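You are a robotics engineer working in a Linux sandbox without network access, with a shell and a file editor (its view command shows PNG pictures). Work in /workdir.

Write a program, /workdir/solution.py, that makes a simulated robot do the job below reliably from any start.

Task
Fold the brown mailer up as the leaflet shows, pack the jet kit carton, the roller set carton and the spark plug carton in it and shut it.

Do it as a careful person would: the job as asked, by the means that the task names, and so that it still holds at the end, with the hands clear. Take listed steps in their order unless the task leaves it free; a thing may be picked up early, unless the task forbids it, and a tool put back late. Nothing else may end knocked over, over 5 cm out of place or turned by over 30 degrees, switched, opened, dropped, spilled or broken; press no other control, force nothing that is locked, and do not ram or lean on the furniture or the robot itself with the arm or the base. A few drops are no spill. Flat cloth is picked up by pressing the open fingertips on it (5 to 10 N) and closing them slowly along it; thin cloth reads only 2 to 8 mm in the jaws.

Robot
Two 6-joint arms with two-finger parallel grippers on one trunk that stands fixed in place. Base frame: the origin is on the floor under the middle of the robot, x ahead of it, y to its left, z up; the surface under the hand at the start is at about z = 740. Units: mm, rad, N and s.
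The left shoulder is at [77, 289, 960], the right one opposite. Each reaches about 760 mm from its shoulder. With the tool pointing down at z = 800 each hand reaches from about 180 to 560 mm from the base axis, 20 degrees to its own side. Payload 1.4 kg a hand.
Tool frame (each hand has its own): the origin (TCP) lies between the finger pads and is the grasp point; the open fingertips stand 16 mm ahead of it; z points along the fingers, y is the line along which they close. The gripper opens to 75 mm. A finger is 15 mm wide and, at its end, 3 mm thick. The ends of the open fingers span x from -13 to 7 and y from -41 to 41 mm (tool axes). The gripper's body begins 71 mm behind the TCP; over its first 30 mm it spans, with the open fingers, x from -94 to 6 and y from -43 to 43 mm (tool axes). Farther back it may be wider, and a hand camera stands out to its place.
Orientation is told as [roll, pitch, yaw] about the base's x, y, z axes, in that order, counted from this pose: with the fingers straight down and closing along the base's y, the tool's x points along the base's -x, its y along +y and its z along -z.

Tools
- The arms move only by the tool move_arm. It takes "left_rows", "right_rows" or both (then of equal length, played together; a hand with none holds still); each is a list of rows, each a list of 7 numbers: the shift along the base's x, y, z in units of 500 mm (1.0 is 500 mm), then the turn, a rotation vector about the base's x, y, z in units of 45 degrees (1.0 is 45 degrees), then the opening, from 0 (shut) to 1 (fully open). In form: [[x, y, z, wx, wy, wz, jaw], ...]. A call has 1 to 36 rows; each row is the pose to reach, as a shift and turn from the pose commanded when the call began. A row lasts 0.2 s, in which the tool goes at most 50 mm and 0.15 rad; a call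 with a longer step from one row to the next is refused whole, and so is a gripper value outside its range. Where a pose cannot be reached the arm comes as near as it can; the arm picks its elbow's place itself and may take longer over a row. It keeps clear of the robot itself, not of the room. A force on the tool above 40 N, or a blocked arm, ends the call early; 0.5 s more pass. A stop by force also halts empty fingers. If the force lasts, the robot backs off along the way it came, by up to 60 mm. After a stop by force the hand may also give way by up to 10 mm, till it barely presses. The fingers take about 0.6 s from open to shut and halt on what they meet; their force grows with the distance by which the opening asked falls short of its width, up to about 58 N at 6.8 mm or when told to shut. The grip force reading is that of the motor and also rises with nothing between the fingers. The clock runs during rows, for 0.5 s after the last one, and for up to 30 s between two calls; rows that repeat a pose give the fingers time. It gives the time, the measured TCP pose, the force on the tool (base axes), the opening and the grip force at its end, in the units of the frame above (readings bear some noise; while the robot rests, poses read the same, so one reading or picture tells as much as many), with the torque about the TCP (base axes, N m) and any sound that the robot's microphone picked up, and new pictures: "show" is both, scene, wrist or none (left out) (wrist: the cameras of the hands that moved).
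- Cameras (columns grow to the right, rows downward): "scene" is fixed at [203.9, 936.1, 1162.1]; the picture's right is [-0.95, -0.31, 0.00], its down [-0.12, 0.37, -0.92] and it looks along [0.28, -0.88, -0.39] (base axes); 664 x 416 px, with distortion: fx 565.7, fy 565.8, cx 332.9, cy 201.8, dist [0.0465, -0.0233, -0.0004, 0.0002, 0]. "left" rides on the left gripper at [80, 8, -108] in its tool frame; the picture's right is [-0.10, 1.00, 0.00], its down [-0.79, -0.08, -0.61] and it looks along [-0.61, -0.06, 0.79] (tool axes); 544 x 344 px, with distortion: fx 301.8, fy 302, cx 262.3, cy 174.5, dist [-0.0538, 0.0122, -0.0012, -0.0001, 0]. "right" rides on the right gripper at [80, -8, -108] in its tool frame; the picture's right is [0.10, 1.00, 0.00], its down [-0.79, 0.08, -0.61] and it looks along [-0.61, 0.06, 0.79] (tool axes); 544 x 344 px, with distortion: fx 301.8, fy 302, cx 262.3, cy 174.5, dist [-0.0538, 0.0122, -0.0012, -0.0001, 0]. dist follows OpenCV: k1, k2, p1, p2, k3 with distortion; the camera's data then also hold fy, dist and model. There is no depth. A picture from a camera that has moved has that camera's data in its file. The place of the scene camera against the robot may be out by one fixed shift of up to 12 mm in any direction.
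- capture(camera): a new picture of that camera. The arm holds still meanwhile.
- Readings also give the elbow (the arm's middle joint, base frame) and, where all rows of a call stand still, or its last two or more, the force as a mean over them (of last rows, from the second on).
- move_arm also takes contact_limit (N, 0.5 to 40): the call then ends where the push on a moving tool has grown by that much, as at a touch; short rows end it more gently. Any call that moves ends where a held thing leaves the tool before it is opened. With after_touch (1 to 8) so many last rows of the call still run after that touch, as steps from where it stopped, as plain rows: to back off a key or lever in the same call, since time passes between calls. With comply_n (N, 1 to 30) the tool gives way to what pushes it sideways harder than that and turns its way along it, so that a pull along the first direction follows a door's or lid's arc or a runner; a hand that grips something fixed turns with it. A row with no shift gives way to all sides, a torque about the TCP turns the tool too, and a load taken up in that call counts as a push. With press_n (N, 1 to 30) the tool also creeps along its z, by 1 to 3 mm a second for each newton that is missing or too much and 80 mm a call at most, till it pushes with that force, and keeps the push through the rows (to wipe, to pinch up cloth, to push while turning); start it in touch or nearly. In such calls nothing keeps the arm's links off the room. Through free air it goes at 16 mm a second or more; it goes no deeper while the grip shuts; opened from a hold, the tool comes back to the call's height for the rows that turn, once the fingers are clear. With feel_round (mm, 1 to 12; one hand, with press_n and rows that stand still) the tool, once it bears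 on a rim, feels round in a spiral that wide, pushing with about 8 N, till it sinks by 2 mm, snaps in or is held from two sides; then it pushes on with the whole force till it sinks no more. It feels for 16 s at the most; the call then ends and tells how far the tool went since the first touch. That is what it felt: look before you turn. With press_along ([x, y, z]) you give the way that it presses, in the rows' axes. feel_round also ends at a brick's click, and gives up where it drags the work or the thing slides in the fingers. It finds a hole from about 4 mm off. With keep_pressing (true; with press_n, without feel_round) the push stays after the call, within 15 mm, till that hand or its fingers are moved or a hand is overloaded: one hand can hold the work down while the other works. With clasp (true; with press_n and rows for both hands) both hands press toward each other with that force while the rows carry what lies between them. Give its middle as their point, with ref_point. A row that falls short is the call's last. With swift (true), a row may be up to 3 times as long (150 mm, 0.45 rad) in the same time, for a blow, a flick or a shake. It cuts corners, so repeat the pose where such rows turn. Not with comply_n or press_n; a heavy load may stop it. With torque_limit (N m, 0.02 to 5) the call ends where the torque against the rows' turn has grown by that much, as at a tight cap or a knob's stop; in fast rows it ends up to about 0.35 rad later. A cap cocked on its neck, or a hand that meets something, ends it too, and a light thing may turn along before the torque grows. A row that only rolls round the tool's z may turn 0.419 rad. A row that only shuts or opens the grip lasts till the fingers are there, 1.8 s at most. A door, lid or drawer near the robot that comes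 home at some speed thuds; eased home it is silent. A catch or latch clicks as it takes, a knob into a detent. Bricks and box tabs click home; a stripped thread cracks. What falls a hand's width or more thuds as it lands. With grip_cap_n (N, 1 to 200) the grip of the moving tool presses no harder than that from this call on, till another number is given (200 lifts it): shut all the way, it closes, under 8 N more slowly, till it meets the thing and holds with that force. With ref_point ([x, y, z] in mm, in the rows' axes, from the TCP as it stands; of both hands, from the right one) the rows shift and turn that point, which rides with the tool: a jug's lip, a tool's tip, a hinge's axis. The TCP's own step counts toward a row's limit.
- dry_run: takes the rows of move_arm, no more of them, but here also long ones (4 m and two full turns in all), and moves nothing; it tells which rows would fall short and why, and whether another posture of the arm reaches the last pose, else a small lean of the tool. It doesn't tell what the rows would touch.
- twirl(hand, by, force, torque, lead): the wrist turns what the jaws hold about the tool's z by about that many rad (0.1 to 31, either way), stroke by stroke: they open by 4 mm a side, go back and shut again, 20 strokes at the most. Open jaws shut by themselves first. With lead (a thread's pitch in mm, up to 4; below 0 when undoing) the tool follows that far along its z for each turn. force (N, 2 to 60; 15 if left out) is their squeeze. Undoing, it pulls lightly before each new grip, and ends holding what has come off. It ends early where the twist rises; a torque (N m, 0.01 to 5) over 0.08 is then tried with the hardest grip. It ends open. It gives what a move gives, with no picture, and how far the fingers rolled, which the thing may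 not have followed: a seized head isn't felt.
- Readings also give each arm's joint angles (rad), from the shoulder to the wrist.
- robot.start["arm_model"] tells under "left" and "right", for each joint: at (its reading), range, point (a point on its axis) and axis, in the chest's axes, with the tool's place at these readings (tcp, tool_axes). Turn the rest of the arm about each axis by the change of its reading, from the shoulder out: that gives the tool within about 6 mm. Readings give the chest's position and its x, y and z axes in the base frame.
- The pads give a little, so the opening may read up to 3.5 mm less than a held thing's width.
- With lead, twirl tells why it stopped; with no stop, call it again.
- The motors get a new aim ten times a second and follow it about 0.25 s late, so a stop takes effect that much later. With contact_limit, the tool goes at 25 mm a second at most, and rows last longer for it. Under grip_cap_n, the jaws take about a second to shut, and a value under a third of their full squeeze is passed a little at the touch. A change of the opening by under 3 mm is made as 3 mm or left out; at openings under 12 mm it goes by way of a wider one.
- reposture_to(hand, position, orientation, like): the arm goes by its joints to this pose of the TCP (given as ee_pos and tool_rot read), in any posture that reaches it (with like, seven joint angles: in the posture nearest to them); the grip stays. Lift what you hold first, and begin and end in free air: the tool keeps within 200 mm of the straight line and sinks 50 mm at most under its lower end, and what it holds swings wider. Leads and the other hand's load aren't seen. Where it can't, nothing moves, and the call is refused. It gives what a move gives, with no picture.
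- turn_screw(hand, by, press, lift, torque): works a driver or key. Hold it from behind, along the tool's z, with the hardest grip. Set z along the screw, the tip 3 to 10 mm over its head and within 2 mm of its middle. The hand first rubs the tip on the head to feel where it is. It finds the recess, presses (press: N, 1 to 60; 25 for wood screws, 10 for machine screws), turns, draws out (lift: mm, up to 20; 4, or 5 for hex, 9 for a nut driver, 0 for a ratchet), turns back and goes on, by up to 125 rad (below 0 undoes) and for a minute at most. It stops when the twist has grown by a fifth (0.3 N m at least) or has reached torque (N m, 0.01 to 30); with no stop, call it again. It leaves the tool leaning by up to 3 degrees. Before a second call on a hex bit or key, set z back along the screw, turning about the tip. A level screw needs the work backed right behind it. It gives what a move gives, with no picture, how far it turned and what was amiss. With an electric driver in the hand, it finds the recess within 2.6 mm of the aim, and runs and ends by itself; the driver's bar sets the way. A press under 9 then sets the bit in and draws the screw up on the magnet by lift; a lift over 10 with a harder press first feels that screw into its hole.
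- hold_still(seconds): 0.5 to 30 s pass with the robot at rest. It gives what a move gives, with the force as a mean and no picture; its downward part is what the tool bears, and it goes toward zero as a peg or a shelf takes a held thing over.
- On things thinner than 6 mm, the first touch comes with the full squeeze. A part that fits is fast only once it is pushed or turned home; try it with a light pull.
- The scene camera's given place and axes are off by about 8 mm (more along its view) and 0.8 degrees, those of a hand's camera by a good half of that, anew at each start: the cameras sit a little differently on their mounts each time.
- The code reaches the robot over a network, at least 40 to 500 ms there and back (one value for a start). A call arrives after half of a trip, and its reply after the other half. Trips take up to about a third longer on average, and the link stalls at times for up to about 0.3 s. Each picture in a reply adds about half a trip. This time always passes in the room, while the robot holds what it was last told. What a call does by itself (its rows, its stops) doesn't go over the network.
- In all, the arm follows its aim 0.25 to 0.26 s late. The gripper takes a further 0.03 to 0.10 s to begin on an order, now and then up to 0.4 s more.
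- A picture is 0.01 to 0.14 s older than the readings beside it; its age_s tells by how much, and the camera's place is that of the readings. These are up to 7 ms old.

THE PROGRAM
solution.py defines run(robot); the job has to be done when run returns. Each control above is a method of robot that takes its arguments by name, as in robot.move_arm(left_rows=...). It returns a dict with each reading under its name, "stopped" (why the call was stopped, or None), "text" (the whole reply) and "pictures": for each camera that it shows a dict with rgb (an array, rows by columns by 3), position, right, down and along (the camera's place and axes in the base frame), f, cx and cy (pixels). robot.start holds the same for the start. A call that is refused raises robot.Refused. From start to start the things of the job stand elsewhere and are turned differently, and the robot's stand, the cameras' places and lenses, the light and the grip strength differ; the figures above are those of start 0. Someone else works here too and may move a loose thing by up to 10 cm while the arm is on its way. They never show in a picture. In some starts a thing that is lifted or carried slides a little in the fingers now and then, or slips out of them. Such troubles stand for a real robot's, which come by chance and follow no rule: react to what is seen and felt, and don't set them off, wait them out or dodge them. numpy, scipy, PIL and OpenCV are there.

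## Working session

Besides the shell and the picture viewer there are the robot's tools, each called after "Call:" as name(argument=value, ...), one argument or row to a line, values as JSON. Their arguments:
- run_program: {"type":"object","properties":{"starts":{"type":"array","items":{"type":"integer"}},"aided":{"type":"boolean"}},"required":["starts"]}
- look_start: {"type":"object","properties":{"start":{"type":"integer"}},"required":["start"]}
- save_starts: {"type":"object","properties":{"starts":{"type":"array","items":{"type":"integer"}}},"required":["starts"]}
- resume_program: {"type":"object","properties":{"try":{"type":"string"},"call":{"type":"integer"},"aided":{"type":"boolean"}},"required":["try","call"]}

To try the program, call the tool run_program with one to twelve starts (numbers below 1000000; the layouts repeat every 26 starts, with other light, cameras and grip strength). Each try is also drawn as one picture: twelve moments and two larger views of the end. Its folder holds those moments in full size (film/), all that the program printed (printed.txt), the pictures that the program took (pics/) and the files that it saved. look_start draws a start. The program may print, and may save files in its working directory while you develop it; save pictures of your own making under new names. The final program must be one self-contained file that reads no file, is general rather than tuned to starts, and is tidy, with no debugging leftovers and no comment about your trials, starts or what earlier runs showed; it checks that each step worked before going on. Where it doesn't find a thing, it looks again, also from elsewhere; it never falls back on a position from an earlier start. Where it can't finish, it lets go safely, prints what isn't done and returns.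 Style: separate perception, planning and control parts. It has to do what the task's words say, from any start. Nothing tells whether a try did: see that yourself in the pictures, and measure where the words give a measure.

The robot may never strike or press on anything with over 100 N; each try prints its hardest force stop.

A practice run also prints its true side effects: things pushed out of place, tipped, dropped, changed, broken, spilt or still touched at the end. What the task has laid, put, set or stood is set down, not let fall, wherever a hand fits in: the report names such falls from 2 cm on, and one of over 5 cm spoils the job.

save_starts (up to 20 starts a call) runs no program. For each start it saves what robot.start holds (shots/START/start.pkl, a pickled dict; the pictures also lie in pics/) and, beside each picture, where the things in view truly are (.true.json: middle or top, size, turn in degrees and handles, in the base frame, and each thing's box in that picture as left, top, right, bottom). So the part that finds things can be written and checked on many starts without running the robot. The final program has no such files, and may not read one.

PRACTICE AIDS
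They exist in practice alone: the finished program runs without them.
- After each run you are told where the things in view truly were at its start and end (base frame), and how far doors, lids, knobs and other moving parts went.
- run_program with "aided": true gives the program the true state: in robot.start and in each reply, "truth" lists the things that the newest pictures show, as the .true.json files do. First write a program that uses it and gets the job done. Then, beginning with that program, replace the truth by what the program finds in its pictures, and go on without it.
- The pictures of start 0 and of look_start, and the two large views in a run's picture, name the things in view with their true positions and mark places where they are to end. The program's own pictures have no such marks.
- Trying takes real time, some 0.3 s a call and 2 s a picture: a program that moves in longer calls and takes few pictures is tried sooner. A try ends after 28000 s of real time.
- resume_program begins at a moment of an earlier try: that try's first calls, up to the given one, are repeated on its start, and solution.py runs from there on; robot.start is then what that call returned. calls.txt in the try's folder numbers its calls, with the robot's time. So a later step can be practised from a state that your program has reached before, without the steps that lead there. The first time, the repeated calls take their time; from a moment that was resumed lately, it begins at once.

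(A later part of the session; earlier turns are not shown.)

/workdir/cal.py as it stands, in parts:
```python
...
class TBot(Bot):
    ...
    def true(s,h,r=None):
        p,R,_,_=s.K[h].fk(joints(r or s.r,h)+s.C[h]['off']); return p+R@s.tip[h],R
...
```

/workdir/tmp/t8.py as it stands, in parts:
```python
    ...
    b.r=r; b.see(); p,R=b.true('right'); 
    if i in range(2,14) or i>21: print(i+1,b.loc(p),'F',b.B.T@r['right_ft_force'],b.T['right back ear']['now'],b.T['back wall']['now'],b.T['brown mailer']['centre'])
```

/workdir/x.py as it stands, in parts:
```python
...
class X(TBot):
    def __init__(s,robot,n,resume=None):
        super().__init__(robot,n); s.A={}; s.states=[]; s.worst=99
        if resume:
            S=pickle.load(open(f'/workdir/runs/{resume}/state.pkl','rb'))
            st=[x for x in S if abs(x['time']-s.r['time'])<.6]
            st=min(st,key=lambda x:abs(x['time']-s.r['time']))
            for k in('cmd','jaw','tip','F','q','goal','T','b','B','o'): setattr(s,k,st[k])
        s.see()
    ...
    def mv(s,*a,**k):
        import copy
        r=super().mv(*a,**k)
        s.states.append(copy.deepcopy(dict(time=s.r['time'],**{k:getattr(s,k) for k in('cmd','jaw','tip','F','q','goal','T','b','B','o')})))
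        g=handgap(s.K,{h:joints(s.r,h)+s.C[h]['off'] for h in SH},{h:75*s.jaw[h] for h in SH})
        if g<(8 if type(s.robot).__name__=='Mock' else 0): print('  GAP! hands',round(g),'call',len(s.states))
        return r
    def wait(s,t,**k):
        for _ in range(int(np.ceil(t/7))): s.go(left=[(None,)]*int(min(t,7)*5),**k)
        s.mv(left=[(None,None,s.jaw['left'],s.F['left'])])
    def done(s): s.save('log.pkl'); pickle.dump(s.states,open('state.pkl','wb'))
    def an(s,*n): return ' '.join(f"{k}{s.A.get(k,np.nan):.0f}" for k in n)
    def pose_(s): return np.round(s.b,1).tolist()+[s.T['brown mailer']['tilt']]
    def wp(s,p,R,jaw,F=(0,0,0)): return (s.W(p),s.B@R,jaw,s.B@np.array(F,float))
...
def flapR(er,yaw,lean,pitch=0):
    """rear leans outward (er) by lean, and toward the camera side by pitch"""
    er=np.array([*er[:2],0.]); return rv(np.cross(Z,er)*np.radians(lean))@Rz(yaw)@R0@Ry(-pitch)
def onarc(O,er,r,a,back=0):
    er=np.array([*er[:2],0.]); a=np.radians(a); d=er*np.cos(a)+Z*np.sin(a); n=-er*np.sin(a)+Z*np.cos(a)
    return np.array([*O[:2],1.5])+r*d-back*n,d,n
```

```bash
cd /workdir && cat > solution.py <<'E'
import sys; sys.path.insert(0,'/workdir')
from x import *
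def run(robot):
    b=X(robot,6,'028_start6'); wp=b.wp
    H=ori(-30,10,30); hu,hv=28,-80; HP=(hu,hv,2)
    er=(-1,0); yaw=90; push=7; v=-126; lean=28
    R=flapR(er,yaw,lean); O=(-61.5,v)
    rep=lambda t:print(t,b.an('fw','rfe','lfe'),b.pose_(),np.round(b.B.T@b.r['right_ft_force']),np.round(b.B.T@(b.true('right')[0]-b.goal['right'][0])))
    b.mv(left=[wp((25,40,20),H,0),wp((hu,hv,20),H,0),wp((hu,hv,8),H,0)],right=[wp((-141,v,25),R,1),wp((-141,v,8),R,1)],step=20)
    b.mv(left=[wp(HP,H,0),wp(HP,H,0,(0,0,-20))],right=[wp((-139,v,-1),R,1,(0,0,-5))],step=8)
    b.mv(left=[wp(HP,H,0,(-2,0,-20))],right=[wp((-126,v,-1),R,1,(push,0,-5))]*2,step=4); rep(0)
    for p in((-126,-116,4),(-125,-104,7),(-122,-90,11),(-112,-88,20),(-98,-88,34)):
        a=np.arctan2(p[2]+10,-61.5-p[0]); b.mv(right=[wp(p,R,1,(push*np.cos(a),0,2-push*np.sin(a)))],step=3); rep(p)
    b.mv(left=[wp(HP,H,0,(0,0,-20))],right=[wp(p,R,1),wp((-140,-88,20),R,1)],step=8); rep('rest')
    b.mv(left=[wp(HP,H,0),wp((hu,hv,20),H,0)],step=10)
    H=ori(-20,5,34); hu,hv=28,20; HP=(hu,hv,2); v=-70
    b.mv(left=[wp((hu,hv,20),H,0),wp((hu,hv,8),H,0)],right=[wp((-140,v,70),R,1)]); b.use('right')
    b.mv(right=[wp((-140,v,70),R,0),wp((-140,v,5),R,0)])
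    b.mv(left=[wp(HP,H,0),wp(HP,H,0,(0,0,-18))],step=8)
    def tip(a,lean):
        O=(-61.5,v)
        if a>90-lean: return onarc(O,er,56,a,4.5)
        p,d,n=onarc(O,er,72,a,4.5); return p+16*flapR(er,yaw,lean)[:,2],d,n
    a0=20
    for a1,lean in((40,28),(68,28),(90,25),(110,25),(120,25),(130,20),(140,20),(150,20)):
        W=[]
        for a in np.linspace(a0,a1,5):
            p,d,n=tip(a,lean); W.append(wp(p,flapR(er,yaw,lean),0,n*3-d*np.interp(a,[30,70],[3,0])))
        a0=a1; b.mv(right=W,step=8,show='both' if a1 in(150,) else 'none'); rep(a1)
    b.wait(8); rep('held')
    for a in(130,100,70):
        p,d,n=tip(a,20) if a>70 else onarc((-61.5,v),er,56,a,4.5); b.mv(right=[wp(p,flapR(er,yaw,20),0)],step=8); rep(a)
    b.mv(left=[wp(HP,H,0)],right=[wp((-90,v,110),R,0)],show='both'); rep('end')
    b.done()
E
python3 mock.py 028_start6 17
```

```text
mock ok 28 calls
```

Call:
resume_program(
  try="runs/028_start6",
  call=17,
  aided=true,
)

```text
start 6: the program ran to its end; ended at 107 s after 28 calls; force stops 0; side effects: none; picture: runs/031_start6/film.png
truly, at the start (base frame, mm): brown mailer middle [373.0, 85.0, 741.0], turned -98.0 degrees; jet kit carton middle [424.0, 412.0, 748.0], turned 46.0 degrees; brown mailer inside top [377.0, 85.0, 743.0], turned -98.0 degrees; roller set carton middle [499.0, -298.0, 749.0], turned 95.0 degrees; spark plug carton middle [353.0, -313.0, 750.0], turned 102.0 degrees; brown mailer right inner wall middle [344.0, -132.0, 741.0], turned to 0.0 degrees (shut 90.0, open 0.0); brown mailer front wall middle [276.0, 98.0, 741.0], turned to 0.0 degrees (shut 90.0, open 0.0); brown mailer right wall top middle [349.0, -93.0, 741.0], turned to 0.0 degrees (shut 90.0, open 0.0); brown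 mailer right outer wall middle [355.0, -53.0, 741.0], turned to 0.0 degrees (shut 90.0, open 0.0); brown mailer right front ear middle [260.0, -28.0, 741.0], turned to -0.0 degrees (shut 90.0, open 0.0); brown mailer left front ear middle [295.0, 225.0, 741.0], turned to -0.0 degrees (shut 90.0, open 0.0); brown mailer left outer wall middle [392.0, 224.0, 741.0], turned to 0.0 degrees (shut 90.0, open 0.0); brown mailer right back ear middle [452.0, -54.0, 741.0], turned to 0.0 degrees (shut 90.0, open 0.0); brown mailer back wall middle [471.0, 72.0, 741.0], turned to -0.0 degrees (shut 90.0, open 0.0); brown mailer left wall top middle [397.0, 264.0, 741.0], turned to 0.0 degrees (shut 90.0, open 0.0); brown mailer left back ear middle [486.0, 199.0, 741.0], turned to 0.0 degrees (shut 90.0, open 0.0)
truly, at the end (base frame, mm): brown mailer middle [393.0, 31.0, 742.0], turned -85.0 degrees; jet kit carton middle [424.0, 412.0, 748.0], turned 46.0 degrees; brown mailer inside top [397.0, 32.0, 743.0], turned -85.0 degrees; roller set carton middle [499.0, -298.0, 749.0], turned 95.0 degrees; spark plug carton middle [353.0, -313.0, 750.0], turned 102.0 degrees; brown mailer back wall middle [491.0, 40.0, 742.0], turned to -0.0 degrees (shut 90.0, open 0.0); brown mailer left outer wall middle [381.0, 171.0, 742.0], turned to -0.0 degrees (shut 90.0, open 0.0); brown mailer left back ear middle [478.0, 167.0, 742.0], turned to 0.0 degrees (shut 90.0, open 0.0); brown mailer right front ear middle [309.0, -103.0, 749.0], turned to 14.8 degrees (shut 90.0, open 0.0); brown mailer front wall middle [296.0, 23.0, 742.0], turned to 1.0 degrees (shut 90.0, open 0.0); brown mailer left wall top middle [377.0, 211.0, 742.0], turned to 0.1 degrees (shut 90.0, open 0.0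); brown mailer left front ear middle [286.0, 150.0, 742.0], turned to 0.0 degrees (shut 90.0, open 0.0); brown mailer lid middle [587.0, 49.0, 742.0], turned to 0.0 degrees (shut 90.0, open 0.0); brown mailer right outer wall middle [406.0, -108.0, 742.0], turned to -0.0 degrees (shut 90.0, open 0.0); brown mailer right back ear middle [501.0, -87.0, 742.0], turned to 0.0 degrees (shut 90.0, open 0.0); brown mailer left lid wing middle [577.0, 168.0, 742.0], turned to 0.0 degrees (shut 90.0, open 0.0)
truly, parts that move: brown mailer right inner wall turns from 90 (shut) to 0 (open) degrees: 0 at the start, 0 to 0 on the way, -0 at the end; brown mailer front wall turns from 90 (shut) to 0 (open) degrees: 0 at the start, 0 to 3.7 on the way, 1 at the end; brown mailer right wall top turns from 90 (shut) to 0 (open) degrees: 0 at the start, 0 to 0.1 on the way, 0.1 at the end; brown mailer right outer wall turns from 90 (shut) to 0 (open) degrees: 0 at the start, 0 to 0 on the way, -0 at the end; brown mailer right front ear turns from 90 (shut) to 0 (open) degrees: -0 at the start, -0 to 20.5 on the way, 14.8 at the end; brown mailer left front ear turns from 90 (shut) to 0 (open) degrees: -0 at the start, -0 to -0 on the way, 0 at the end; brown mailer left outer wall turns from 90 (shut) to 0 (open) degrees: 0 at the start, 0 to 0 on the way, -0 at the end; brown mailer right back ear turns from 90 (shut) to 0 (open) degrees: 0 at the start, 0 to 0 on the way, 0 at the end
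0 fw-0 rfe7 lfe0 [393.0, 31.0, 5.1, 0] [-7. -1.  1.] [-0.  4.  2.]
(-126, -116, 4) fw2 rfe14 lfe0 [393.0, 31.0, 5.1, 0] [-7. -3. -3.] [ 0. -5.  2.]
(-125, -104, 7) fw4 rfe20 lfe0 [393.0, 31.0, 5.1, 0] [-5. -4.  0.] [ -1. -16.   3.]
(-122, -90, 11) fw1 rfe15 lfe0 [393.0, 32.0, 5.1, 0] [-2. -3. -0.] [33. 11. 19.]
(-112, -88, 20) fw1 rfe15 lfe0 [393.0, 32.0, 5.1, 0] [-2. -2.  1.] [27. 11. 15.]
(-98, -88, 34) fw1 rfe15 lfe0 [393.0, 32.0, 5.1, 0] [ 0.  0. -1.] [15.  6.  5.]
rest fw1 rfe15 lfe0 [393.0, 32.0, 5.1, 0] [ 0. -0. -0.] [-1.  1.  3.]
  > right hand out of reach, approached as far as the arm can: row 2 (row 2: the arm would meet the robot's body; short by 6.0 mm and 0.0 rad)
40 fw1 rfe15 lfe0 [393.0, 32.0, 5.1, 0] [-0. -2. -0.] [17.  6. 11.]
68 fw1 rfe15 lfe0 [393.0, 32.0, 5.1, 0] [-0.  0. -1.] [14.  3.  9.]
90 fw1 rfe15 lfe0 [393.0, 32.0, 5.1, 0] [ 1.  1. -0.] [15.  4. 11.]
110 fw1 rfe15 lfe0 [393.0, 32.0, 5.1, 0] [1. 2. 0.] [11.  3.  7.]
120 fw1 rfe15 lfe0 [393.0, 32.0, 5.1, 0] [-2. -0.  0.] [9. 3. 5.]
130 fw1 rfe15 lfe0 [393.0, 32.0, 5.1, 0] [-2. -1.  1.] [7. 1. 2.]
140 fw1 rfe15 lfe0 [393.0, 32.0, 5.1, 0] [-1. -0. -0.] [4. 1. 1.]
150 fw1 rfe15 lfe0 [393.0, 32.0, 5.1, 0] [-3. -1.  2.] [ 1. -0. -1.]
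held fw1 rfe15 lfe0 [393.0, 32.0, 5.1, 0] [-2. -1.  1.] [ 1. -1. -1.]
130 fw1 rfe15 lfe0 [393.0, 32.0, 5.1, 0] [ 2.  0. -1.] [-0.  1. -1.]
100 fw1 rfe15 lfe0 [393.0, 32.0, 5.1, 0] [ 2.  1. -0.] [ 0.  1. -2.]
70 fw1 rfe15 lfe0 [393.0, 32.0, 5.1, 0] [ 0. -1. -0.] [-1. -0. -2.]
end fw1 rfe15 lfe0 [393.0, 31.0, 5.1, 0] [ 0.  0. -1.] [-1.  1. -2.]
```

```bash
cd /workdir && python3 - <<'E'
s=open('solution.py').read()
a=s.index("    b.mv(left=[wp((25,40,20)"); b=s.index("    b.mv(left=[wp(HP,H,0),wp((hu,hv,20),H,0)],step=10)")
s=s[:a]+"""    for i in range(4): b.wait(28); rep('hold')
    p=b.loc(b.true('right')[0])
    b.mv(left=[wp(HP,H,0,(0,0,-20))],right=[wp(p,R,1),wp((-135,-127,35),R,1)],step=8); rep('rest')
    R=flapR(er,yaw,18)
"""+s[b:]
s=s.replace("028_start6","030_start6").replace("hu,hv=28,-80","hu,hv=28,-95").replace("(40,28),(68,28)","(40,18),(68,22)")
open('solution.py','w').write(s)
E
python3 mock.py 030_start6 28
```

```text
mock ok 40 calls
```

Call:
resume_program(
  try="runs/030_start6",
  call=28,
  aided=true,
)

```text
start 6: the program ran to its end; ended at 238 s after 40 calls; force stops 0; side effects: spares box is still touched; picture: runs/032_start6/film.png
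truly, at the start (base frame, mm): brown mailer middle [373.0, 85.0, 741.0], turned -98.0 degrees; jet kit carton middle [424.0, 412.0, 748.0], turned 46.0 degrees; brown mailer inside top [377.0, 85.0, 743.0], turned -98.0 degrees; roller set carton middle [499.0, -298.0, 749.0], turned 95.0 degrees; spark plug carton middle [353.0, -313.0, 750.0], turned 102.0 degrees; brown mailer right inner wall middle [344.0, -132.0, 741.0], turned to 0.0 degrees (shut 90.0, open 0.0); brown mailer front wall middle [276.0, 98.0, 741.0], turned to 0.0 degrees (shut 90.0, open 0.0); brown mailer right wall top middle [349.0, -93.0, 741.0], turned to 0.0 degrees (shut 90.0, open 0.0); brown mailer right outer wall middle [355.0, -53.0, 741.0], turned to 0.0 degrees (shut 90.0, open 0.0); brown mailer right front ear middle [260.0, -28.0, 741.0], turned to -0.0 degrees (shut 90.0, open 0.0); brown mailer left front ear middle [295.0, 225.0, 741.0], turned to -0.0 degrees (shut 90.0, open 0.0); brown mailer left outer wall middle [392.0, 224.0, 741.0], turned to 0.0 degrees (shut 90.0, open 0.0); brown mailer right back ear middle [452.0, -54.0, 741.0], turned to 0.0 degrees (shut 90.0, open 0.0); brown mailer back wall middle [471.0, 72.0, 741.0], turned to -0.0 degrees (shut 90.0, open 0.0); brown mailer left wall top middle [397.0, 264.0, 741.0], turned to 0.0 degrees (shut 90.0, open 0.0); brown mailer left back ear middle [486.0, 199.0, 741.0], turned to 0.0 degrees (shut 90.0, open 0.0)
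truly, at the end (base frame, mm): brown mailer middle [408.0, 31.0, 741.0], turned -78.0 degrees; jet kit carton middle [424.0, 412.0, 748.0], turned 46.0 degrees; brown mailer inside top [412.0, 32.0, 743.0], turned -78.0 degrees; roller set carton middle [499.0, -298.0, 749.0], turned 95.0 degrees; spark plug carton middle [353.0, -313.0, 750.0], turned 102.0 degrees; brown mailer back wall middle [504.0, 52.0, 742.0], turned to 0.0 degrees (shut 90.0, open 0.0); brown mailer right front ear middle [365.0, -106.0, 778.0], turned to 27.6 degrees (shut 90.0, open 0.0); brown mailer left outer wall middle [378.0, 168.0, 742.0], turned to 0.0 degrees (shut 90.0, open 0.0); brown mailer front wall middle [328.0, 13.0, 771.0], turned to 54.5 degrees (shut 90.0, open 0.0); brown mailer left back ear middle [475.0, 176.0, 742.0], turned to 0.0 degrees (shut 90.0, open 0.0); brown mailer left front ear middle [301.0, 138.0, 770.0], turned to 0.0 degrees (shut 90.0, open 0.0); brown mailer left wall top middle [370.0, 207.0, 742.0], turned to 0.1 degrees (shut 90.0, open 0.0); brown mailer lid middle [598.0, 72.0, 742.0], turned to -0.0 degrees (shut 90.0, open 0.0); brown mailer right back ear middle [530.0, -73.0, 742.0], turned to 0.0 degrees (shut 90.0, open 0.0); brown mailer right outer wall middle [438.0, -106.0, 741.0], turned to -0.0 degrees (shut 90.0, open 0.0); brown mailer left lid wing middle [573.0, 189.0, 742.0], turned to 0.0 degrees (shut 90.0, open 0.0)
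truly, parts that move: brown mailer right inner wall turns from 90 (shut) to 0 (open) degrees: 0 at the start, 0 to 0 on the way, -0 at the end; brown mailer front wall turns from 90 (shut) to 0 (open) degrees: 0 at the start, 0 to 94.6 on the way, 54.5 at the end; brown mailer right wall top turns from 90 (shut) to 0 (open) degrees: 0 at the start, 0 to 0.1 on the way, 0.1 at the end; brown mailer right outer wall turns from 90 (shut) to 0 (open) degrees: 0 at the start, 0 to 0 on the way, -0 at the end; brown mailer right front ear turns from 90 (shut) to 0 (open) degrees: -0 at the start, -0 to 51.4 on the way, 27.6 at the end; brown mailer left front ear turns from 90 (shut) to 0 (open) degrees: -0 at the start, -0 to -0 on the way, 0 at the end; brown mailer left outer wall turns from 90 (shut) to 0 (open) degrees: 0 at the start, 0 to 0 on the way, 0 at the end; brown mailer right back ear turns from 90 (shut) to 0 (open) degrees: 0 at the start, 0 to 0 on the way, 0 at the end
hold fw61 rfe51 lfe0 [393.0, 31.0, 5.1, 0] [-6. -3.  3.] [-6. -1.  9.]
hold fw61 rfe51 lfe0 [393.0, 31.0, 5.1, 0] [-5. -1.  4.] [-6. -1.  9.]
hold fw61 rfe51 lfe0 [393.0, 31.0, 5.1, 0] [-5. -2.  4.] [-6. -1.  9.]
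hold fw61 rfe51 lfe0 [393.0, 31.0, 5.1, 0] [-6. -2.  4.] [-6. -1.  9.]
rest fw34 rfe28 lfe0 [393.0, 31.0, 5.1, 0] [2. 0. 0.] [-0. -0.  2.]
40 fw50 rfe28 lfe0 [394.0, 32.0, 5.1, 0] [-1.  3. -4.] [11.  5.  5.]
68 fw67 rfe28 lfe0 [394.0, 32.0, 5.1, 0] [-2.  0. -4.] [ 1.  3. -0.]
90 fw79 rfe28 lfe0 [394.0, 32.0, 5.8, 0] [-4. -2. -2.] [-5.  3. -0.]
110 fw95 rfe28 lfe0 [395.0, 31.0, 5.9, 0] [-4.  1.  1.] [-8.  4.  2.]
120 fw94 rfe28 lfe0 [397.0, 31.0, 7.1, 0] [-6. -1.  3.] [-15.   1.  -0.]
130 fw94 rfe28 lfe0 [399.0, 31.0, 8.0, 0] [-6.  0.  2.] [-24.  -1.  -3.]
140 fw94 rfe28 lfe0 [401.0, 31.0, 9.1, 0] [-7.  1.  2.] [-32.  -3.  -6.]
150 fw94 rfe28 lfe0 [405.0, 31.0, 10.9, 0] [-5.  1.  2.] [-38.  -5.  -9.]
held fw94 rfe28 lfe0 [407.0, 31.0, 11.9, 0] [-6. -1.  2.] [-34.  -5.  -8.]
130 fw90 rfe28 lfe0 [408.0, 31.0, 12.1, 0] [-5. -2. -2.] [-30.  -4. -13.]
100 fw82 rfe28 lfe0 [408.0, 31.0, 12.1, 0] [-0. -1. -3.] [-13.  -4.  -5.]
70 fw65 rfe28 lfe0 [408.0, 31.0, 12.1, 0] [ 1.  1. -1.] [-5. -2. -1.]
end fw54 rfe28 lfe0 [408.0, 31.0, 12.1, 0] [-0.  0. -1.] [ 0. -1.  2.]
```

```bash
cd /workdir
cat > solution.py <<'E'
import sys; sys.path.insert(0,'/workdir')
from x import *
def run(robot):
    b=X(robot,6); wp=b.wp
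    rep=lambda t:print(t,b.an('fw','bw','rfe'),b.pose_(),np.round(b.B.T@b.r['right_ft_force']),np.round(b.B.T@(b.true('right')[0]-b.goal['right'][0])))
    v=-60; H=ori(-30,0,25); hu,hv=88,v+20; HP=(hu,hv,2); N=-20; push=7
    er=(-1,0); yaw=90
    b.mv(left=[wp((hu,hv+40,70),H,0)],right=[wp((-100,-150,110),ori(45),1)])
    R=flapR(er,yaw,3.5); b.use('right',0,37.5)
    b.mv(left=[wp((hu,hv,8),H,0)],right=[wp((-141,v-40,60),R,1),wp((-141,v,60),R,1),wp((-141,v,9),R,1)])
    b.mv(left=[wp(HP,H,0),wp(HP,H,0,(0,0,N))],right=[wp((-139,v,-1),R,1,(0,0,-6))],step=8)
    b.mv(left=[wp(HP,H,0,(3-push,0,N))],right=[wp((-131,v,-1),R,1,(push,0,-8))]*2,step=4)
    B,o=b.B,b.o; wp=lambda p,R,jaw,F=(0,0,0):(o+B@np.array(p,float),B@R,jaw,B@np.array(F,float))
    for a0 in(0,12,24):
        W=[]
        for a in a0+np.arange(0,12.1,.8):
            p,d,n=onarc((61.5,v),er,193,a,2.5); W.append(wp(p,R,1,-push*d))
        b.mv(right=W,step=4); rep(a)
    b.wait(4)
    W=[]
    for a in(36,30,24,18):
        p,d,n=onarc((61.5,v),er,193,a,2.5); W.append(wp(p,R,1,-push*d*(a-18)/18))
    b.mv(left=[wp(HP,H,0,(0,0,N))],right=W+[wp(p+[-25,0,-5],R,1)],step=8); rep('rest')
    R=flapR(er,yaw,28)
    b.mv(left=[wp(HP,H,0),wp((hu,hv,35),H,0)],right=[wp((-145,v,40),R,1),wp((-125,v,6),R,1),wp((-112,v,-1),R,1,(1,0,-4))],step=10,show='scene'); rep('free')
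    H=ori(-20,5,34); hu,hv=28,20; HP=(hu,hv,2)
    b.mv(left=[wp((hu,hv,35),H,0),wp((hu,hv,15),H,0)])
    b.mv(left=[wp(HP,H,0),wp(HP,H,0,(0,0,-22))],step=4); rep('pressed')
    def tip(a,lean):
        O=(-61.5,v)
        if a>90-lean: return onarc(O,er,56,a,1.5)
        p,d,n=onarc(O,er,72,a,1.5); return p+20*flapR(er,yaw,lean)[:,2],d,n
    a0=25
    for a1,lean in((40,28),(68,25),(90,25),(110,25),(120,25),(130,20),(140,20),(150,20)):
        W=[]
        for a in np.linspace(a0,a1,5):
            p,d,n=tip(a,lean); W.append(wp(p,flapR(er,yaw,lean),1,n*4-d*np.interp(a,[30,70],[3,0])))
        a0=a1
        if a1==110: b.use('right',0,3); W=[(w[0],w[1],0.08,w[3]) for w in W]
        if a1>110: W=[(w[0],w[1],0.08,w[3]) for w in W]
        b.mv(right=W,step=8,show='both' if a1 in(150,) else 'none'); rep(a1)
    b.wait(8); rep('held')
    for a in(130,100,70):
        p,d,n=onarc((-61.5,v),er,56,a,4.5); b.mv(right=[wp(p,flapR(er,yaw,20),0)],step=8); rep(a)
    b.mv(left=[wp(HP,H,0)],right=[wp((-90,v,110),flapR(er,yaw,20),0)],show='both'); rep('end')
    b.done()
E
python3 - <<'E'
s=open('/workdir/solution.py').read()
s=s.replace("""        if a1==110: b.use('right',0,3); W=[(w[0],w[1],0.08,w[3]) for w in W]
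        if a1>110: W=[(w[0],w[1],0.08,w[3]) for w in W]
""","""        if a1==110:
            R=flapR(er,yaw,18); b.mv(right=[wp((-130,v,45),R,1),wp((-130,v,80),R,1)],step=15); b.use('right',0,-3); b.mv(right=[wp((-125,v,80),R,0),wp((-125,v,80),R,0),wp((-120,v,40),R,0)],step=15)
            W=[wp(tip(a,22)[0],R,0,3*tip(a,22)[2]) for a in(55,70,80)]+W
        if a1>=110: W=[(w[0],w[1],0,w[3]) for w in W]
""")
open('/workdir/solution.py','w').write(s)
E
python3 mock.py 014_start6 10
```

```text
  GAP! hands -11 call 7
  GAP! hands -11 call 8
mock ok 30 calls
```

```bash
cd /workdir && sed -i 's/H=ori(-30,0,25); hu,hv=88,v+20/H=ori(-25,0,35); hu,hv=92,v+45/' solution.py && python3 mock.py 014_start6 10
```

```text
mock ok 30 calls
```

Call:
resume_program(
  try="runs/014_start6",
  call=10,
  aided=true,
)

```text
start 6: the program ran to its end; ended at 106 s after 30 calls; force stops 0; side effects: spares box is still touched; picture: runs/033_start6/film.png
truly, at the start (base frame, mm): brown mailer middle [373.0, 85.0, 741.0], turned -98.0 degrees; jet kit carton middle [424.0, 412.0, 748.0], turned 46.0 degrees; brown mailer inside top [377.0, 85.0, 743.0], turned -98.0 degrees; roller set carton middle [499.0, -298.0, 749.0], turned 95.0 degrees; spark plug carton middle [353.0, -313.0, 750.0], turned 102.0 degrees; brown mailer right inner wall middle [344.0, -132.0, 741.0], turned to 0.0 degrees (shut 90.0, open 0.0); brown mailer front wall middle [276.0, 98.0, 741.0], turned to 0.0 degrees (shut 90.0, open 0.0); brown mailer right wall top middle [349.0, -93.0, 741.0], turned to 0.0 degrees (shut 90.0, open 0.0); brown mailer right outer wall middle [355.0, -53.0, 741.0], turned to 0.0 degrees (shut 90.0, open 0.0); brown mailer right front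 ear middle [260.0, -28.0, 741.0], turned to -0.0 degrees (shut 90.0, open 0.0); brown mailer left front ear middle [295.0, 225.0, 741.0], turned to -0.0 degrees (shut 90.0, open 0.0); brown mailer left outer wall middle [392.0, 224.0, 741.0], turned to 0.0 degrees (shut 90.0, open 0.0); brown mailer right back ear middle [452.0, -54.0, 741.0], turned to 0.0 degrees (shut 90.0, open 0.0); brown mailer back wall middle [471.0, 72.0, 741.0], turned to -0.0 degrees (shut 90.0, open 0.0); brown mailer left wall top middle [397.0, 264.0, 741.0], turned to 0.0 degrees (shut 90.0, open 0.0); brown mailer left back ear middle [486.0, 199.0, 741.0], turned to 0.0 degrees (shut 90.0, open 0.0)
truly, at the end (base frame, mm): brown mailer middle [395.0, 32.0, 742.0], turned -85.0 degrees; jet kit carton middle [424.0, 412.0, 748.0], turned 46.0 degrees; brown mailer inside top [399.0, 32.0, 743.0], turned -85.0 degrees; roller set carton middle [499.0, -298.0, 749.0], turned 95.0 degrees; spark plug carton middle [353.0, -313.0, 750.0], turned 102.0 degrees; brown mailer back wall middle [492.0, 41.0, 742.0], turned to 1.3 degrees (shut 90.0, open 0.0); brown mailer left outer wall middle [382.0, 171.0, 742.0], turned to 0.2 degrees (shut 90.0, open 0.0); brown mailer left back ear middle [479.0, 168.0, 742.0], turned to 0.0 degrees (shut 90.0, open 0.0); brown mailer front wall middle [297.0, 23.0, 742.0], turned to 0.0 degrees (shut 90.0, open 0.0); brown mailer right front ear middle [310.0, -104.0, 742.0], turned to 0.0 degrees (shut 90.0, open 0.0); brown mailer left wall top middle [378.0, 211.0, 742.0], turned to 0.1 degrees (shut 90.0, open 0.0); brown mailer left front ear middle [286.0, 150.0, 742.0], turned to 0.0 degrees (shut 90.0, open 0.0); brown mailer lid middle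 [588.0, 50.0, 744.0], turned to -0.2 degrees (shut 90.0, open 0.0); brown mailer right outer wall middle [408.0, -108.0, 742.0], turned to 0.2 degrees (shut 90.0, open 0.0); brown mailer right back ear middle [503.0, -86.0, 742.0], turned to 0.0 degrees (shut 90.0, open 0.0); brown mailer left lid wing middle [577.0, 169.0, 744.0], turned to 0.0 degrees (shut 90.0, open 0.0)
truly, parts that move: brown mailer right inner wall turns from 90 (shut) to 0 (open) degrees: 0 at the start, 0 to 0 on the way, 0 at the end; brown mailer front wall turns from 90 (shut) to 0 (open) degrees: 0 at the start, -0.5 to 4.3 on the way, 0 at the end; brown mailer right wall top turns from 90 (shut) to 0 (open) degrees: 0 at the start, 0 to 0.1 on the way, 0.1 at the end; brown mailer right outer wall turns from 90 (shut) to 0 (open) degrees: 0 at the start, 0 to 1.7 on the way, 0.2 at the end; brown mailer right front ear turns from 90 (shut) to 0 (open) degrees: -0 at the start, -0.1 to -0 on the way, 0 at the end; brown mailer left front ear turns from 90 (shut) to 0 (open) degrees: -0 at the start, -0 to -0 on the way, 0 at the end; brown mailer left outer wall turns from 90 (shut) to 0 (open) degrees: 0 at the start, 0 to 1.7 on the way, 0.2 at the end; brown mailer right back ear turns from 90 (shut) to 0 (open) degrees: 0 at the start, 0 to 0 on the way, 0 at the end
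12.0 fw4 bw10 rfe0 [394.0, 31.0, 5.0, 10] [-6. -1. -1.] [ 3.  1. -3.]
24.0 fw-0 bw1 rfe-0 [393.0, 31.0, 5.0, 1] [-2. -2. -0.] [34.  9. -0.]
36.0 fw-0 bw1 rfe-0 [393.0, 31.0, 5.0, 1] [-2. -1.  0.] [36.  9. -1.]
rest fw-0 bw1 rfe-0 [393.0, 31.0, 5.0, 1] [1. 2. 0.] [-1. -0.  2.]
free fw-0 bw1 rfe0 [395.0, 32.0, 5.1, 0] [-2. -1.  4.] [-6. -1.  3.]
pressed fw-0 bw1 rfe0 [395.0, 32.0, 5.1, 0] [-3. -2.  4.] [-6. -1.  3.]
40 fw-0 bw1 rfe0 [395.0, 32.0, 5.1, 0] [ 0. -0. -2.] [25.  9. 16.]
68 fw-0 bw1 rfe0 [395.0, 32.0, 5.1, 0] [-3. -3. -0.] [22.  8. 15.]
90 fw-0 bw1 rfe0 [395.0, 32.0, 5.1, 0] [-3. -3.  1.] [23.  7. 15.]
110 fw-0 bw1 rfe0 [395.0, 32.0, 5.1, 0] [0. 0. 2.] [14.  4. 11.]
120 fw-0 bw1 rfe0 [395.0, 32.0, 5.1, 0] [-2. -0.  0.] [12.  4.  9.]
130 fw-0 bw1 rfe0 [395.0, 32.0, 5.1, 0] [-2. -0. -0.] [9. 3. 5.]
140 fw-0 bw1 rfe0 [395.0, 32.0, 5.1, 0] [-1. -0.  0.] [5. 2. 3.]
150 fw-0 bw1 rfe0 [395.0, 32.0, 5.1, 0] [0. 1. 0.] [ 1.  1. -1.]
held fw-0 bw1 rfe0 [395.0, 32.0, 5.1, 0] [-0.  0.  1.] [ 1.  1. -1.]
130 fw-0 bw1 rfe0 [395.0, 32.0, 5.1, 0] [ 2.  2. -3.] [-0.  2.  1.]
100 fw-0 bw1 rfe0 [395.0, 32.0, 5.1, 0] [ 1. -1.  0.] [0. 1. 1.]
70 fw-0 bw1 rfe0 [395.0, 32.0, 5.1, 0] [ 3.  2. -2.] [-0.  1.  2.]
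end fw0 bw1 rfe0 [395.0, 32.0, 5.1, 1] [-0.  0. -1.] [-2.  2.  0.]
```

```bash
cd /workdir && cp solution.py tmp/n1.py && cat > solution.py <<'E'
import sys; sys.path.insert(0,'/workdir')
from x import *
def run(robot):
    b=X(robot,6); wp=b.wp
    v=-60; H=ori(-25,0,35); hu,hv=92,v+45; HP=(hu,hv,2); N=-20
    er=(-1,0); yaw=90
    b.mv(left=[wp((hu,hv+40,70),H,0)],right=[wp((-100,-150,110),ori(45),1)])
    R=flapR(er,yaw,3.5); b.use('right',0,37.5)
    b.mv(left=[wp((hu,hv,8),H,0)],right=[wp((-141,v-40,60),R,1),wp((-141,v,60),R,1),wp((-141,v,9),R,1)])
    for push,co in((7,0),(7,1),(4.5,0),(4.5,1),(9,.5)):
        B,o=b.B,b.o; wp=lambda p,R,jaw,F=(0,0,0):(o+B@np.array(p,float),B@R,jaw,B@np.array(F,float))
        R=flapR(er,yaw,3.5)
        def rel():
            A=b.A; bw,fw=np.radians([A.get('bw',0),A.get('fw',0)]); x,Q=b.true('right'); x=B.T@(x-o)
            h=np.array([61.5-123*np.cos(bw),1.5+123*np.sin(bw)]); t=bw+fw; y=x[[0,2]]-h
            return np.degrees(t),y@[-np.cos(t),np.sin(t)]-72.2,y@[np.sin(t),np.cos(t)],np.degrees(np.arcsin((B.T@Q)[0,2]))
        b.mv(left=[wp(HP,H,0),wp((hu,hv,7),H,0)],right=[wp((-141,v,20),R,1),wp((-141,v,9),R,1)],step=10)
        b.mv(left=[wp(HP,H,0),wp(HP,H,0,(0,0,N))],right=[wp((-139,v,-1),R,1,(0,0,-6))],step=8)
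        b.mv(left=[wp(HP,H,0,(3-push,0,N))],right=[wp((-131,v,-1),R,1,(push,0,-8))]*2,step=4); L=[rel()]
        for a in [0,1,2,4,6,8,8,8,8,8,8,8,8,10,11,12,13,14,15,16]:
            p,d,n=onarc((61.5,v),er,193,a,2.5); b.mv(right=[wp(p,flapR(er,yaw,3.5-co*a),1,-push*d)]*2,step=3); L.append(rel())
            if L[-1][1]<-10: break
        print(push,co,' '.join('%.0f/%.1f/%.1f/%.0f'%l for l in L))
        b.mv(left=[wp(HP,H,0,(0,0,N))],right=[wp(p+[-20,0,5],R,1)])
        if b.A.get('bw',0)>2: break
    b.done()
E
python3 mock.py 014_start6 10
```

```text
mock ok 27 calls
```

Call:
resume_program(
  try="runs/014_start6",
  call=10,
  aided=true,
)

```text
start 6: the program ran to its end; ended at 189 s after 122 calls; force stops 0; side effects: spares box back is still touched; picture: runs/034_start6/film.png
truly, at the start (base frame, mm): brown mailer middle [373.0, 85.0, 741.0], turned -98.0 degrees; jet kit carton middle [424.0, 412.0, 748.0], turned 46.0 degrees; brown mailer inside top [377.0, 85.0, 743.0], turned -98.0 degrees; roller set carton middle [499.0, -298.0, 749.0], turned 95.0 degrees; spark plug carton middle [353.0, -313.0, 750.0], turned 102.0 degrees; brown mailer right inner wall middle [344.0, -132.0, 741.0], turned to 0.0 degrees (shut 90.0, open 0.0); brown mailer front wall middle [276.0, 98.0, 741.0], turned to 0.0 degrees (shut 90.0, open 0.0); brown mailer right wall top middle [349.0, -93.0, 741.0], turned to 0.0 degrees (shut 90.0, open 0.0); brown mailer right outer wall middle [355.0, -53.0, 741.0], turned to 0.0 degrees (shut 90.0, open 0.0); brown mailer right front ear middle [260.0, -28.0, 741.0], turned to -0.0 degrees (shut 90.0, open 0.0); brown mailer left front ear middle [295.0, 225.0, 741.0], turned to -0.0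 degrees (shut 90.0, open 0.0); brown mailer left outer wall middle [392.0, 224.0, 741.0], turned to 0.0 degrees (shut 90.0, open 0.0); brown mailer right back ear middle [452.0, -54.0, 741.0], turned to 0.0 degrees (shut 90.0, open 0.0); brown mailer back wall middle [471.0, 72.0, 741.0], turned to -0.0 degrees (shut 90.0, open 0.0); brown mailer left wall top middle [397.0, 264.0, 741.0], turned to 0.0 degrees (shut 90.0, open 0.0); brown mailer left back ear middle [486.0, 199.0, 741.0], turned to 0.0 degrees (shut 90.0, open 0.0)
truly, at the end (base frame, mm): brown mailer middle [393.0, 32.0, 742.0], turned -85.0 degrees; jet kit carton middle [424.0, 412.0, 748.0], turned 46.0 degrees; brown mailer inside top [397.0, 32.0, 743.0], turned -85.0 degrees; roller set carton middle [499.0, -298.0, 749.0], turned 95.0 degrees; spark plug carton middle [353.0, -313.0, 750.0], turned 102.0 degrees; brown mailer back wall middle [491.0, 41.0, 741.0], turned to 0.1 degrees (shut 90.0, open 0.0); brown mailer front wall middle [296.0, 22.0, 742.0], turned to -0.4 degrees (shut 90.0, open 0.0); brown mailer right front ear middle [309.0, -105.0, 742.0], turned to 0.0 degrees (shut 90.0, open 0.0); brown mailer lid middle [587.0, 50.0, 742.0], turned to 0.0 degrees (shut 90.0, open 0.0); brown mailer right back ear middle [501.0, -87.0, 742.0], turned to 0.1 degrees (shut 90.0, open 0.0); brown mailer left back ear middle [478.0, 168.0, 742.0], turned to 0.1 degrees (shut 90.0, open 0.0); brown mailer right outer wall middle [406.0, -108.0, 742.0], turned to 0.0 degrees (shut 90.0, open 0.0); brown mailer right lid wing middle [598.0, -69.0, 742.0], turned to 0.0 degrees (shut 90.0, open 0.0); brown mailer left lid wing middle [576.0, 168.0, 742.0], turned to 0.0 degrees (shut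 90.0, open 0.0); brown mailer left outer wall middle [380.0, 171.0, 742.0], turned to 0.0 degrees (shut 90.0, open 0.0); brown mailer right wall top middle [410.0, -148.0, 742.0], turned to -0.0 degrees (shut 90.0, open 0.0)
truly, parts that move: brown mailer right inner wall turns from 90 (shut) to 0 (open) degrees: 0 at the start, 0 to 0 on the way, -0 at the end; brown mailer front wall turns from 90 (shut) to 0 (open) degrees: 0 at the start, -0.4 to 7.1 on the way, -0.4 at the end; brown mailer right wall top turns from 90 (shut) to 0 (open) degrees: 0 at the start, -0.1 to 0.1 on the way, -0 at the end; brown mailer right outer wall turns from 90 (shut) to 0 (open) degrees: 0 at the start, 0 to 2.2 on the way, 0 at the end; brown mailer right front ear turns from 90 (shut) to 0 (open) degrees: -0 at the start, -0.1 to -0 on the way, 0 at the end; brown mailer left front ear turns from 90 (shut) to 0 (open) degrees: -0 at the start, -0 to -0 on the way, 0 at the end; brown mailer left outer wall turns from 90 (shut) to 0 (open) degrees: 0 at the start, 0 to 2.2 on the way, 0 at the end; brown mailer right back ear turns from 90 (shut) to 0 (open) degrees: 0 at the start, 0 to 0.1 on the way, 0.1 at the end
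7 0 -0/-5.0/-3.4/4 0/-4.9/-3.6/4 1/-4.7/-3.1/4 2/-4.5/-3.3/4 5/-5.1/-2.9/4 7/-4.9/-2.4/4 10/-4.7/-2.3/4 10/-5.0/-2.2/4 10/-5.0/-2.2/4 10/-5.0/-2.2/4 10/-5.0/-2.2/4 10/-5.0/-2.2/4 10/-5.0/-2.2/4 10/-5.0/-2.2/4 11/-5.7/-1.9/4 12/-5.6/-1.8/4 14/-5.3/-1.7/5 15/-5.5/-1.1/4 16/-5.0/-1.6/4 17/-5.6/-0.9/5 19/-5.5/-1.5/4
7 1 -0/-4.6/-3.5/5 0/-4.9/-3.3/4 2/-4.5/-3.0/3 3/-4.6/-3.1/2 6/-5.2/-2.6/1 8/-5.3/-2.2/-1 10/-5.5/-2.0/-3 10/-5.6/-1.9/-3 10/-5.6/-1.9/-3 10/-5.6/-1.9/-3 10/-5.6/-1.9/-3 10/-5.6/-1.9/-3 10/-5.6/-1.9/-3 10/-5.6/-1.9/-3 13/-5.3/-1.8/-5 14/-5.0/-1.8/-6 15/-5.3/-1.9/-7 17/-5.0/-2.1/-8 18/-5.2/-1.5/-10 18/-5.5/-1.5/-10 20/-5.3/-1.5/-11
4.5 0 -0/2.4/-3.8/3 -0/-4.5/-3.1/4 1/-4.3/-3.1/4 2/-4.3/-2.8/4 5/-4.3/-2.9/4 7/-4.1/-2.5/4 9/-4.5/-2.3/4 9/-4.5/-2.3/4 9/-4.5/-2.3/4 9/-4.5/-2.3/4 9/-4.5/-2.3/4 9/-4.5/-2.3/4 9/-4.5/-2.3/4 9/-4.5/-2.3/4 12/-4.6/-2.2/4 13/-4.7/-2.0/4 14/-4.6/-1.8/4 15/-4.8/-1.5/4 16/-4.9/-1.1/4 17/-4.7/-1.2/4 18/-5.0/-1.0/4
4.5 1 -0/3.4/-3.5/2 0/-3.8/-2.9/4 1/-3.9/-3.1/3 2/-4.1/-3.1/2 6/-4.4/-2.8/0 8/-4.3/-2.2/-2 10/-4.5/-2.7/-4 10/-4.5/-2.7/-4 10/-4.5/-2.7/-4 10/-4.5/-2.7/-4 10/-4.5/-2.7/-4 10/-4.5/-2.7/-4 10/-4.5/-2.7/-4 10/-4.5/-2.7/-4 13/-4.4/-2.1/-5 14/-4.6/-1.3/-7 15/-4.9/-2.0/-7 16/-4.8/-1.6/-8 17/-4.4/-1.5/-10 18/-4.4/-0.9/-10 20/-5.0/-1.1/-11
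9 0.5 -0/-4.8/-3.8/5 0/-5.5/-2.7/4 1/-5.4/-3.1/4 2/-6.1/-2.7/4 4/-5.4/-2.7/3 7/-6.0/-2.6/2 10/-5.7/-2.0/0 10/-5.7/-2.0/0 10/-5.7/-2.0/0 10/-5.7/-2.0/0 10/-5.7/-2.0/0 10/-5.7/-2.0/0 10/-5.7/-2.0/0 10/-5.7/-2.0/0 12/-5.9/-2.0/-1 13/-6.0/-1.9/-1 15/-6.4/-1.6/-1 15/-6.0/-1.8/-2 17/-6.1/-1.3/-2 19/-6.7/-0.7/-3 20/-6.4/-0.7/-3
```

```bash
cd /workdir && python3 - <<'E'
s=open('tmp/n1.py').read()
a=s.index("    for a0 in(0,12,24):"); b=s.index("    b.wait(4)")
s=s[:a]+"""    def rel():
        A=b.A; bw,fw=np.radians([A.get('bw',0),A.get('fw',0)]); x,Q=b.true('right'); x=B.T@(x-o)
        h=np.array([61.5-123*np.cos(bw),1.5+123*np.sin(bw)]); t=bw+fw; y=x[[0,2]]-h
        return np.degrees(bw),np.degrees(fw),y@[-np.cos(t),np.sin(t)]-72.2,y@[np.sin(t),np.cos(t)]
    L=[]
    for a in [0,0]+list(range(1,37)):
        p,d,n=onarc((61.5,v),er,193,a,2.5); t=np.radians(a+min(a/2,7)); b.mv(right=[wp(p,R,1,push*np.array([np.cos(t),0,-np.sin(t)]))]*2,step=3); L.append(rel())
        if L[-1][2]<-12 and type(robot).__name__!='Mock': break
    print(' '.join('%.0f+%.1f/%.1f/%.1f'%l for l in L))
    if a<36: return b.done()
"""+s[b:]
s=s.replace("push=7","push=6")
open('solution.py','w').write(s)
E
python3 mock.py 014_start6 10
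```

```text
mock ok 65 calls
```

Call:
resume_program(
  try="runs/014_start6",
  call=10,
  aided=true,
)

```text
start 6: the program ran to its end; ended at 75 s after 37 calls; force stops 0; side effects: spares box back is still touched; picture: runs/035_start6/film.png
truly, at the start (base frame, mm): brown mailer middle [373.0, 85.0, 741.0], turned -98.0 degrees; jet kit carton middle [424.0, 412.0, 748.0], turned 46.0 degrees; brown mailer inside top [377.0, 85.0, 743.0], turned -98.0 degrees; roller set carton middle [499.0, -298.0, 749.0], turned 95.0 degrees; spark plug carton middle [353.0, -313.0, 750.0], turned 102.0 degrees; brown mailer right inner wall middle [344.0, -132.0, 741.0], turned to 0.0 degrees (shut 90.0, open 0.0); brown mailer front wall middle [276.0, 98.0, 741.0], turned to 0.0 degrees (shut 90.0, open 0.0); brown mailer right wall top middle [349.0, -93.0, 741.0], turned to 0.0 degrees (shut 90.0, open 0.0); brown mailer right outer wall middle [355.0, -53.0, 741.0], turned to 0.0 degrees (shut 90.0, open 0.0); brown mailer right front ear middle [260.0, -28.0, 741.0], turned to -0.0 degrees (shut 90.0, open 0.0); brown mailer left front ear middle [295.0, 225.0, 741.0], turned to -0.0 degrees (shut 90.0, open 0.0); brown mailer left outer wall middle [392.0, 224.0, 741.0], turned to 0.0 degrees (shut 90.0, open 0.0); brown mailer right back ear middle [452.0, -54.0, 741.0], turned to 0.0 degrees (shut 90.0, open 0.0); brown mailer back wall middle [471.0, 72.0, 741.0], turned to -0.0 degrees (shut 90.0, open 0.0); brown mailer left wall top middle [397.0, 264.0, 741.0], turned to 0.0 degrees (shut 90.0, open 0.0); brown mailer left back ear middle [486.0, 199.0, 741.0], turned to 0.0 degrees (shut 90.0, open 0.0)
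truly, at the end (base frame, mm): brown mailer middle [393.0, 31.0, 746.0], turned -85.0 degrees; jet kit carton middle [424.0, 412.0, 748.0], turned 46.0 degrees; brown mailer inside top [397.0, 32.0, 747.0], turned -85.0 degrees; roller set carton middle [499.0, -298.0, 749.0], turned 95.0 degrees; spark plug carton middle [353.0, -313.0, 750.0], turned 102.0 degrees; brown mailer back wall middle [491.0, 40.0, 741.0], turned to 4.3 degrees (shut 90.0, open 0.0); brown mailer lid middle [587.0, 49.0, 742.0], turned to 0.1 degrees (shut 90.0, open 0.0); brown mailer front wall middle [296.0, 22.0, 753.0], turned to 0.1 degrees (shut 90.0, open 0.0); brown mailer right back ear middle [501.0, -87.0, 741.0], turned to 0.0 degrees (shut 90.0, open 0.0); brown mailer left back ear middle [478.0, 167.0, 741.0], turned to 0.0 degrees (shut 90.0, open 0.0); brown mailer right front ear middle [309.0, -105.0, 753.0], turned to 0.0 degrees (shut 90.0, open 0.0); brown mailer right outer wall middle [406.0, -108.0, 747.0], turned to 0.8 degrees (shut 90.0, open 0.0); brown mailer right lid wing middle [597.0, -70.0, 742.0], turned to 0.0 degrees (shut 90.0, open 0.0); brown mailer left lid wing middle [576.0, 168.0, 742.0], turned to 0.0 degrees (shut 90.0, open 0.0); brown mailer left outer wall middle [380.0, 171.0, 747.0], turned to 0.8 degrees (shut 90.0, open 0.0); brown mailer right wall top middle [409.0, -148.0, 747.0], turned to 0.1 degrees (shut 90.0, open 0.0)
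truly, parts that move: brown mailer right inner wall turns from 90 (shut) to 0 (open) degrees: 0 at the start, 0 to 0 on the way, -0 at the end; brown mailer front wall turns from 90 (shut) to 0 (open) degrees: 0 at the start, 0 to 6.7 on the way, 0.1 at the end; brown mailer right wall top turns from 90 (shut) to 0 (open) degrees: 0 at the start, 0 to 0.1 on the way, 0.1 at the end; brown mailer right outer wall turns from 90 (shut) to 0 (open) degrees: 0 at the start, 0 to 2.6 on the way, 0.8 at the end; brown mailer right front ear turns from 90 (shut) to 0 (open) degrees: -0 at the start, -0 to -0 on the way, 0 at the end; brown mailer left front ear turns from 90 (shut) to 0 (open) degrees: -0 at the start, -0 to -0 on the way, 0 at the end; brown mailer left outer wall turns from 90 (shut) to 0 (open) degrees: 0 at the start, 0 to 2.6 on the way, 0.8 at the end; brown mailer right back ear turns from 90 (shut) to 0 (open) degrees: 0 at the start, 0 to 0 on the way, 0 at the end
0+0.0/-4.5/-3.3 0+0.0/-4.5/-3.3 1+0.1/-4.7/-3.1 2+0.4/-4.9/-3.4 2+0.6/-4.9/-2.6 3+1.1/-4.6/-2.7 4+1.6/-4.5/-2.9 5+1.8/-4.7/-2.4 5+2.1/-5.1/-2.0 6+2.6/-4.7/-2.0 7+3.0/-4.9/-1.8 8+3.3/-4.6/-2.0 9+3.7/-5.0/-2.2 9+4.0/-4.7/-1.8 10+4.4/-4.9/-1.5 11+4.9/-5.2/-1.4 12+5.1/-4.8/-1.3 12+5.4/-4.8/-1.3 13+5.7/-4.9/-0.9 14+6.1/-4.8/-1.1 15+6.4/-5.3/-0.5 16+6.7/-5.3/-0.7 16+6.7/-5.5/0.1 17+6.7/-5.2/0.1 18+6.7/-5.4/0.3 20+6.7/-5.2/-0.2 20+6.7/-5.5/0.7 21+6.7/-5.1/0.3 22+6.7/-5.4/0.8 23+6.7/-5.3/0.9 24+6.7/-5.4/1.2 25+6.7/-5.0/1.6 4+0.1/-46.7/82.0
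```

```bash
cd /workdir
python3 - <<'E'
s=open('tmp/n1.py').read()
a=s.index("    for a0 in(0,12,24):"); b=s.index("    R=flapR(er,yaw,28)")
s=s[:a]+"""    def w(a,f=1):
        p,d,n=onarc((61.5,v),er,191,a,2.5); t=a+min(a/2,7); return wp(p,flapR(er,yaw,3.5-.6*t),1,f*push*np.array([np.cos(np.radians(t)),0,-np.sin(np.radians(t))]))
    b.mv(right=[w(0)]*3)
    for a0 in(0,8,16,24):
        b.mv(right=[w(a) for a in a0+np.arange(0,8.1,.8)],step=4); rep(a0+8)
    b.wait(3)
    b.mv(right=[w(a) for a in np.arange(32,17,-2)],step=8); rep('low')
    x=w(14,0); b.mv(left=[wp(HP,H,0,(0,0,N))],right=[x,(x[0]+B@[-25,0,-5],B@R,1)],step=8); rep('rest')
"""+s[b:]
s=s.replace("push=7","push=6")
open('solution.py','w').write(s)
E
python3 mock.py 014_start6 10
```

```text
mock ok 33 calls
```

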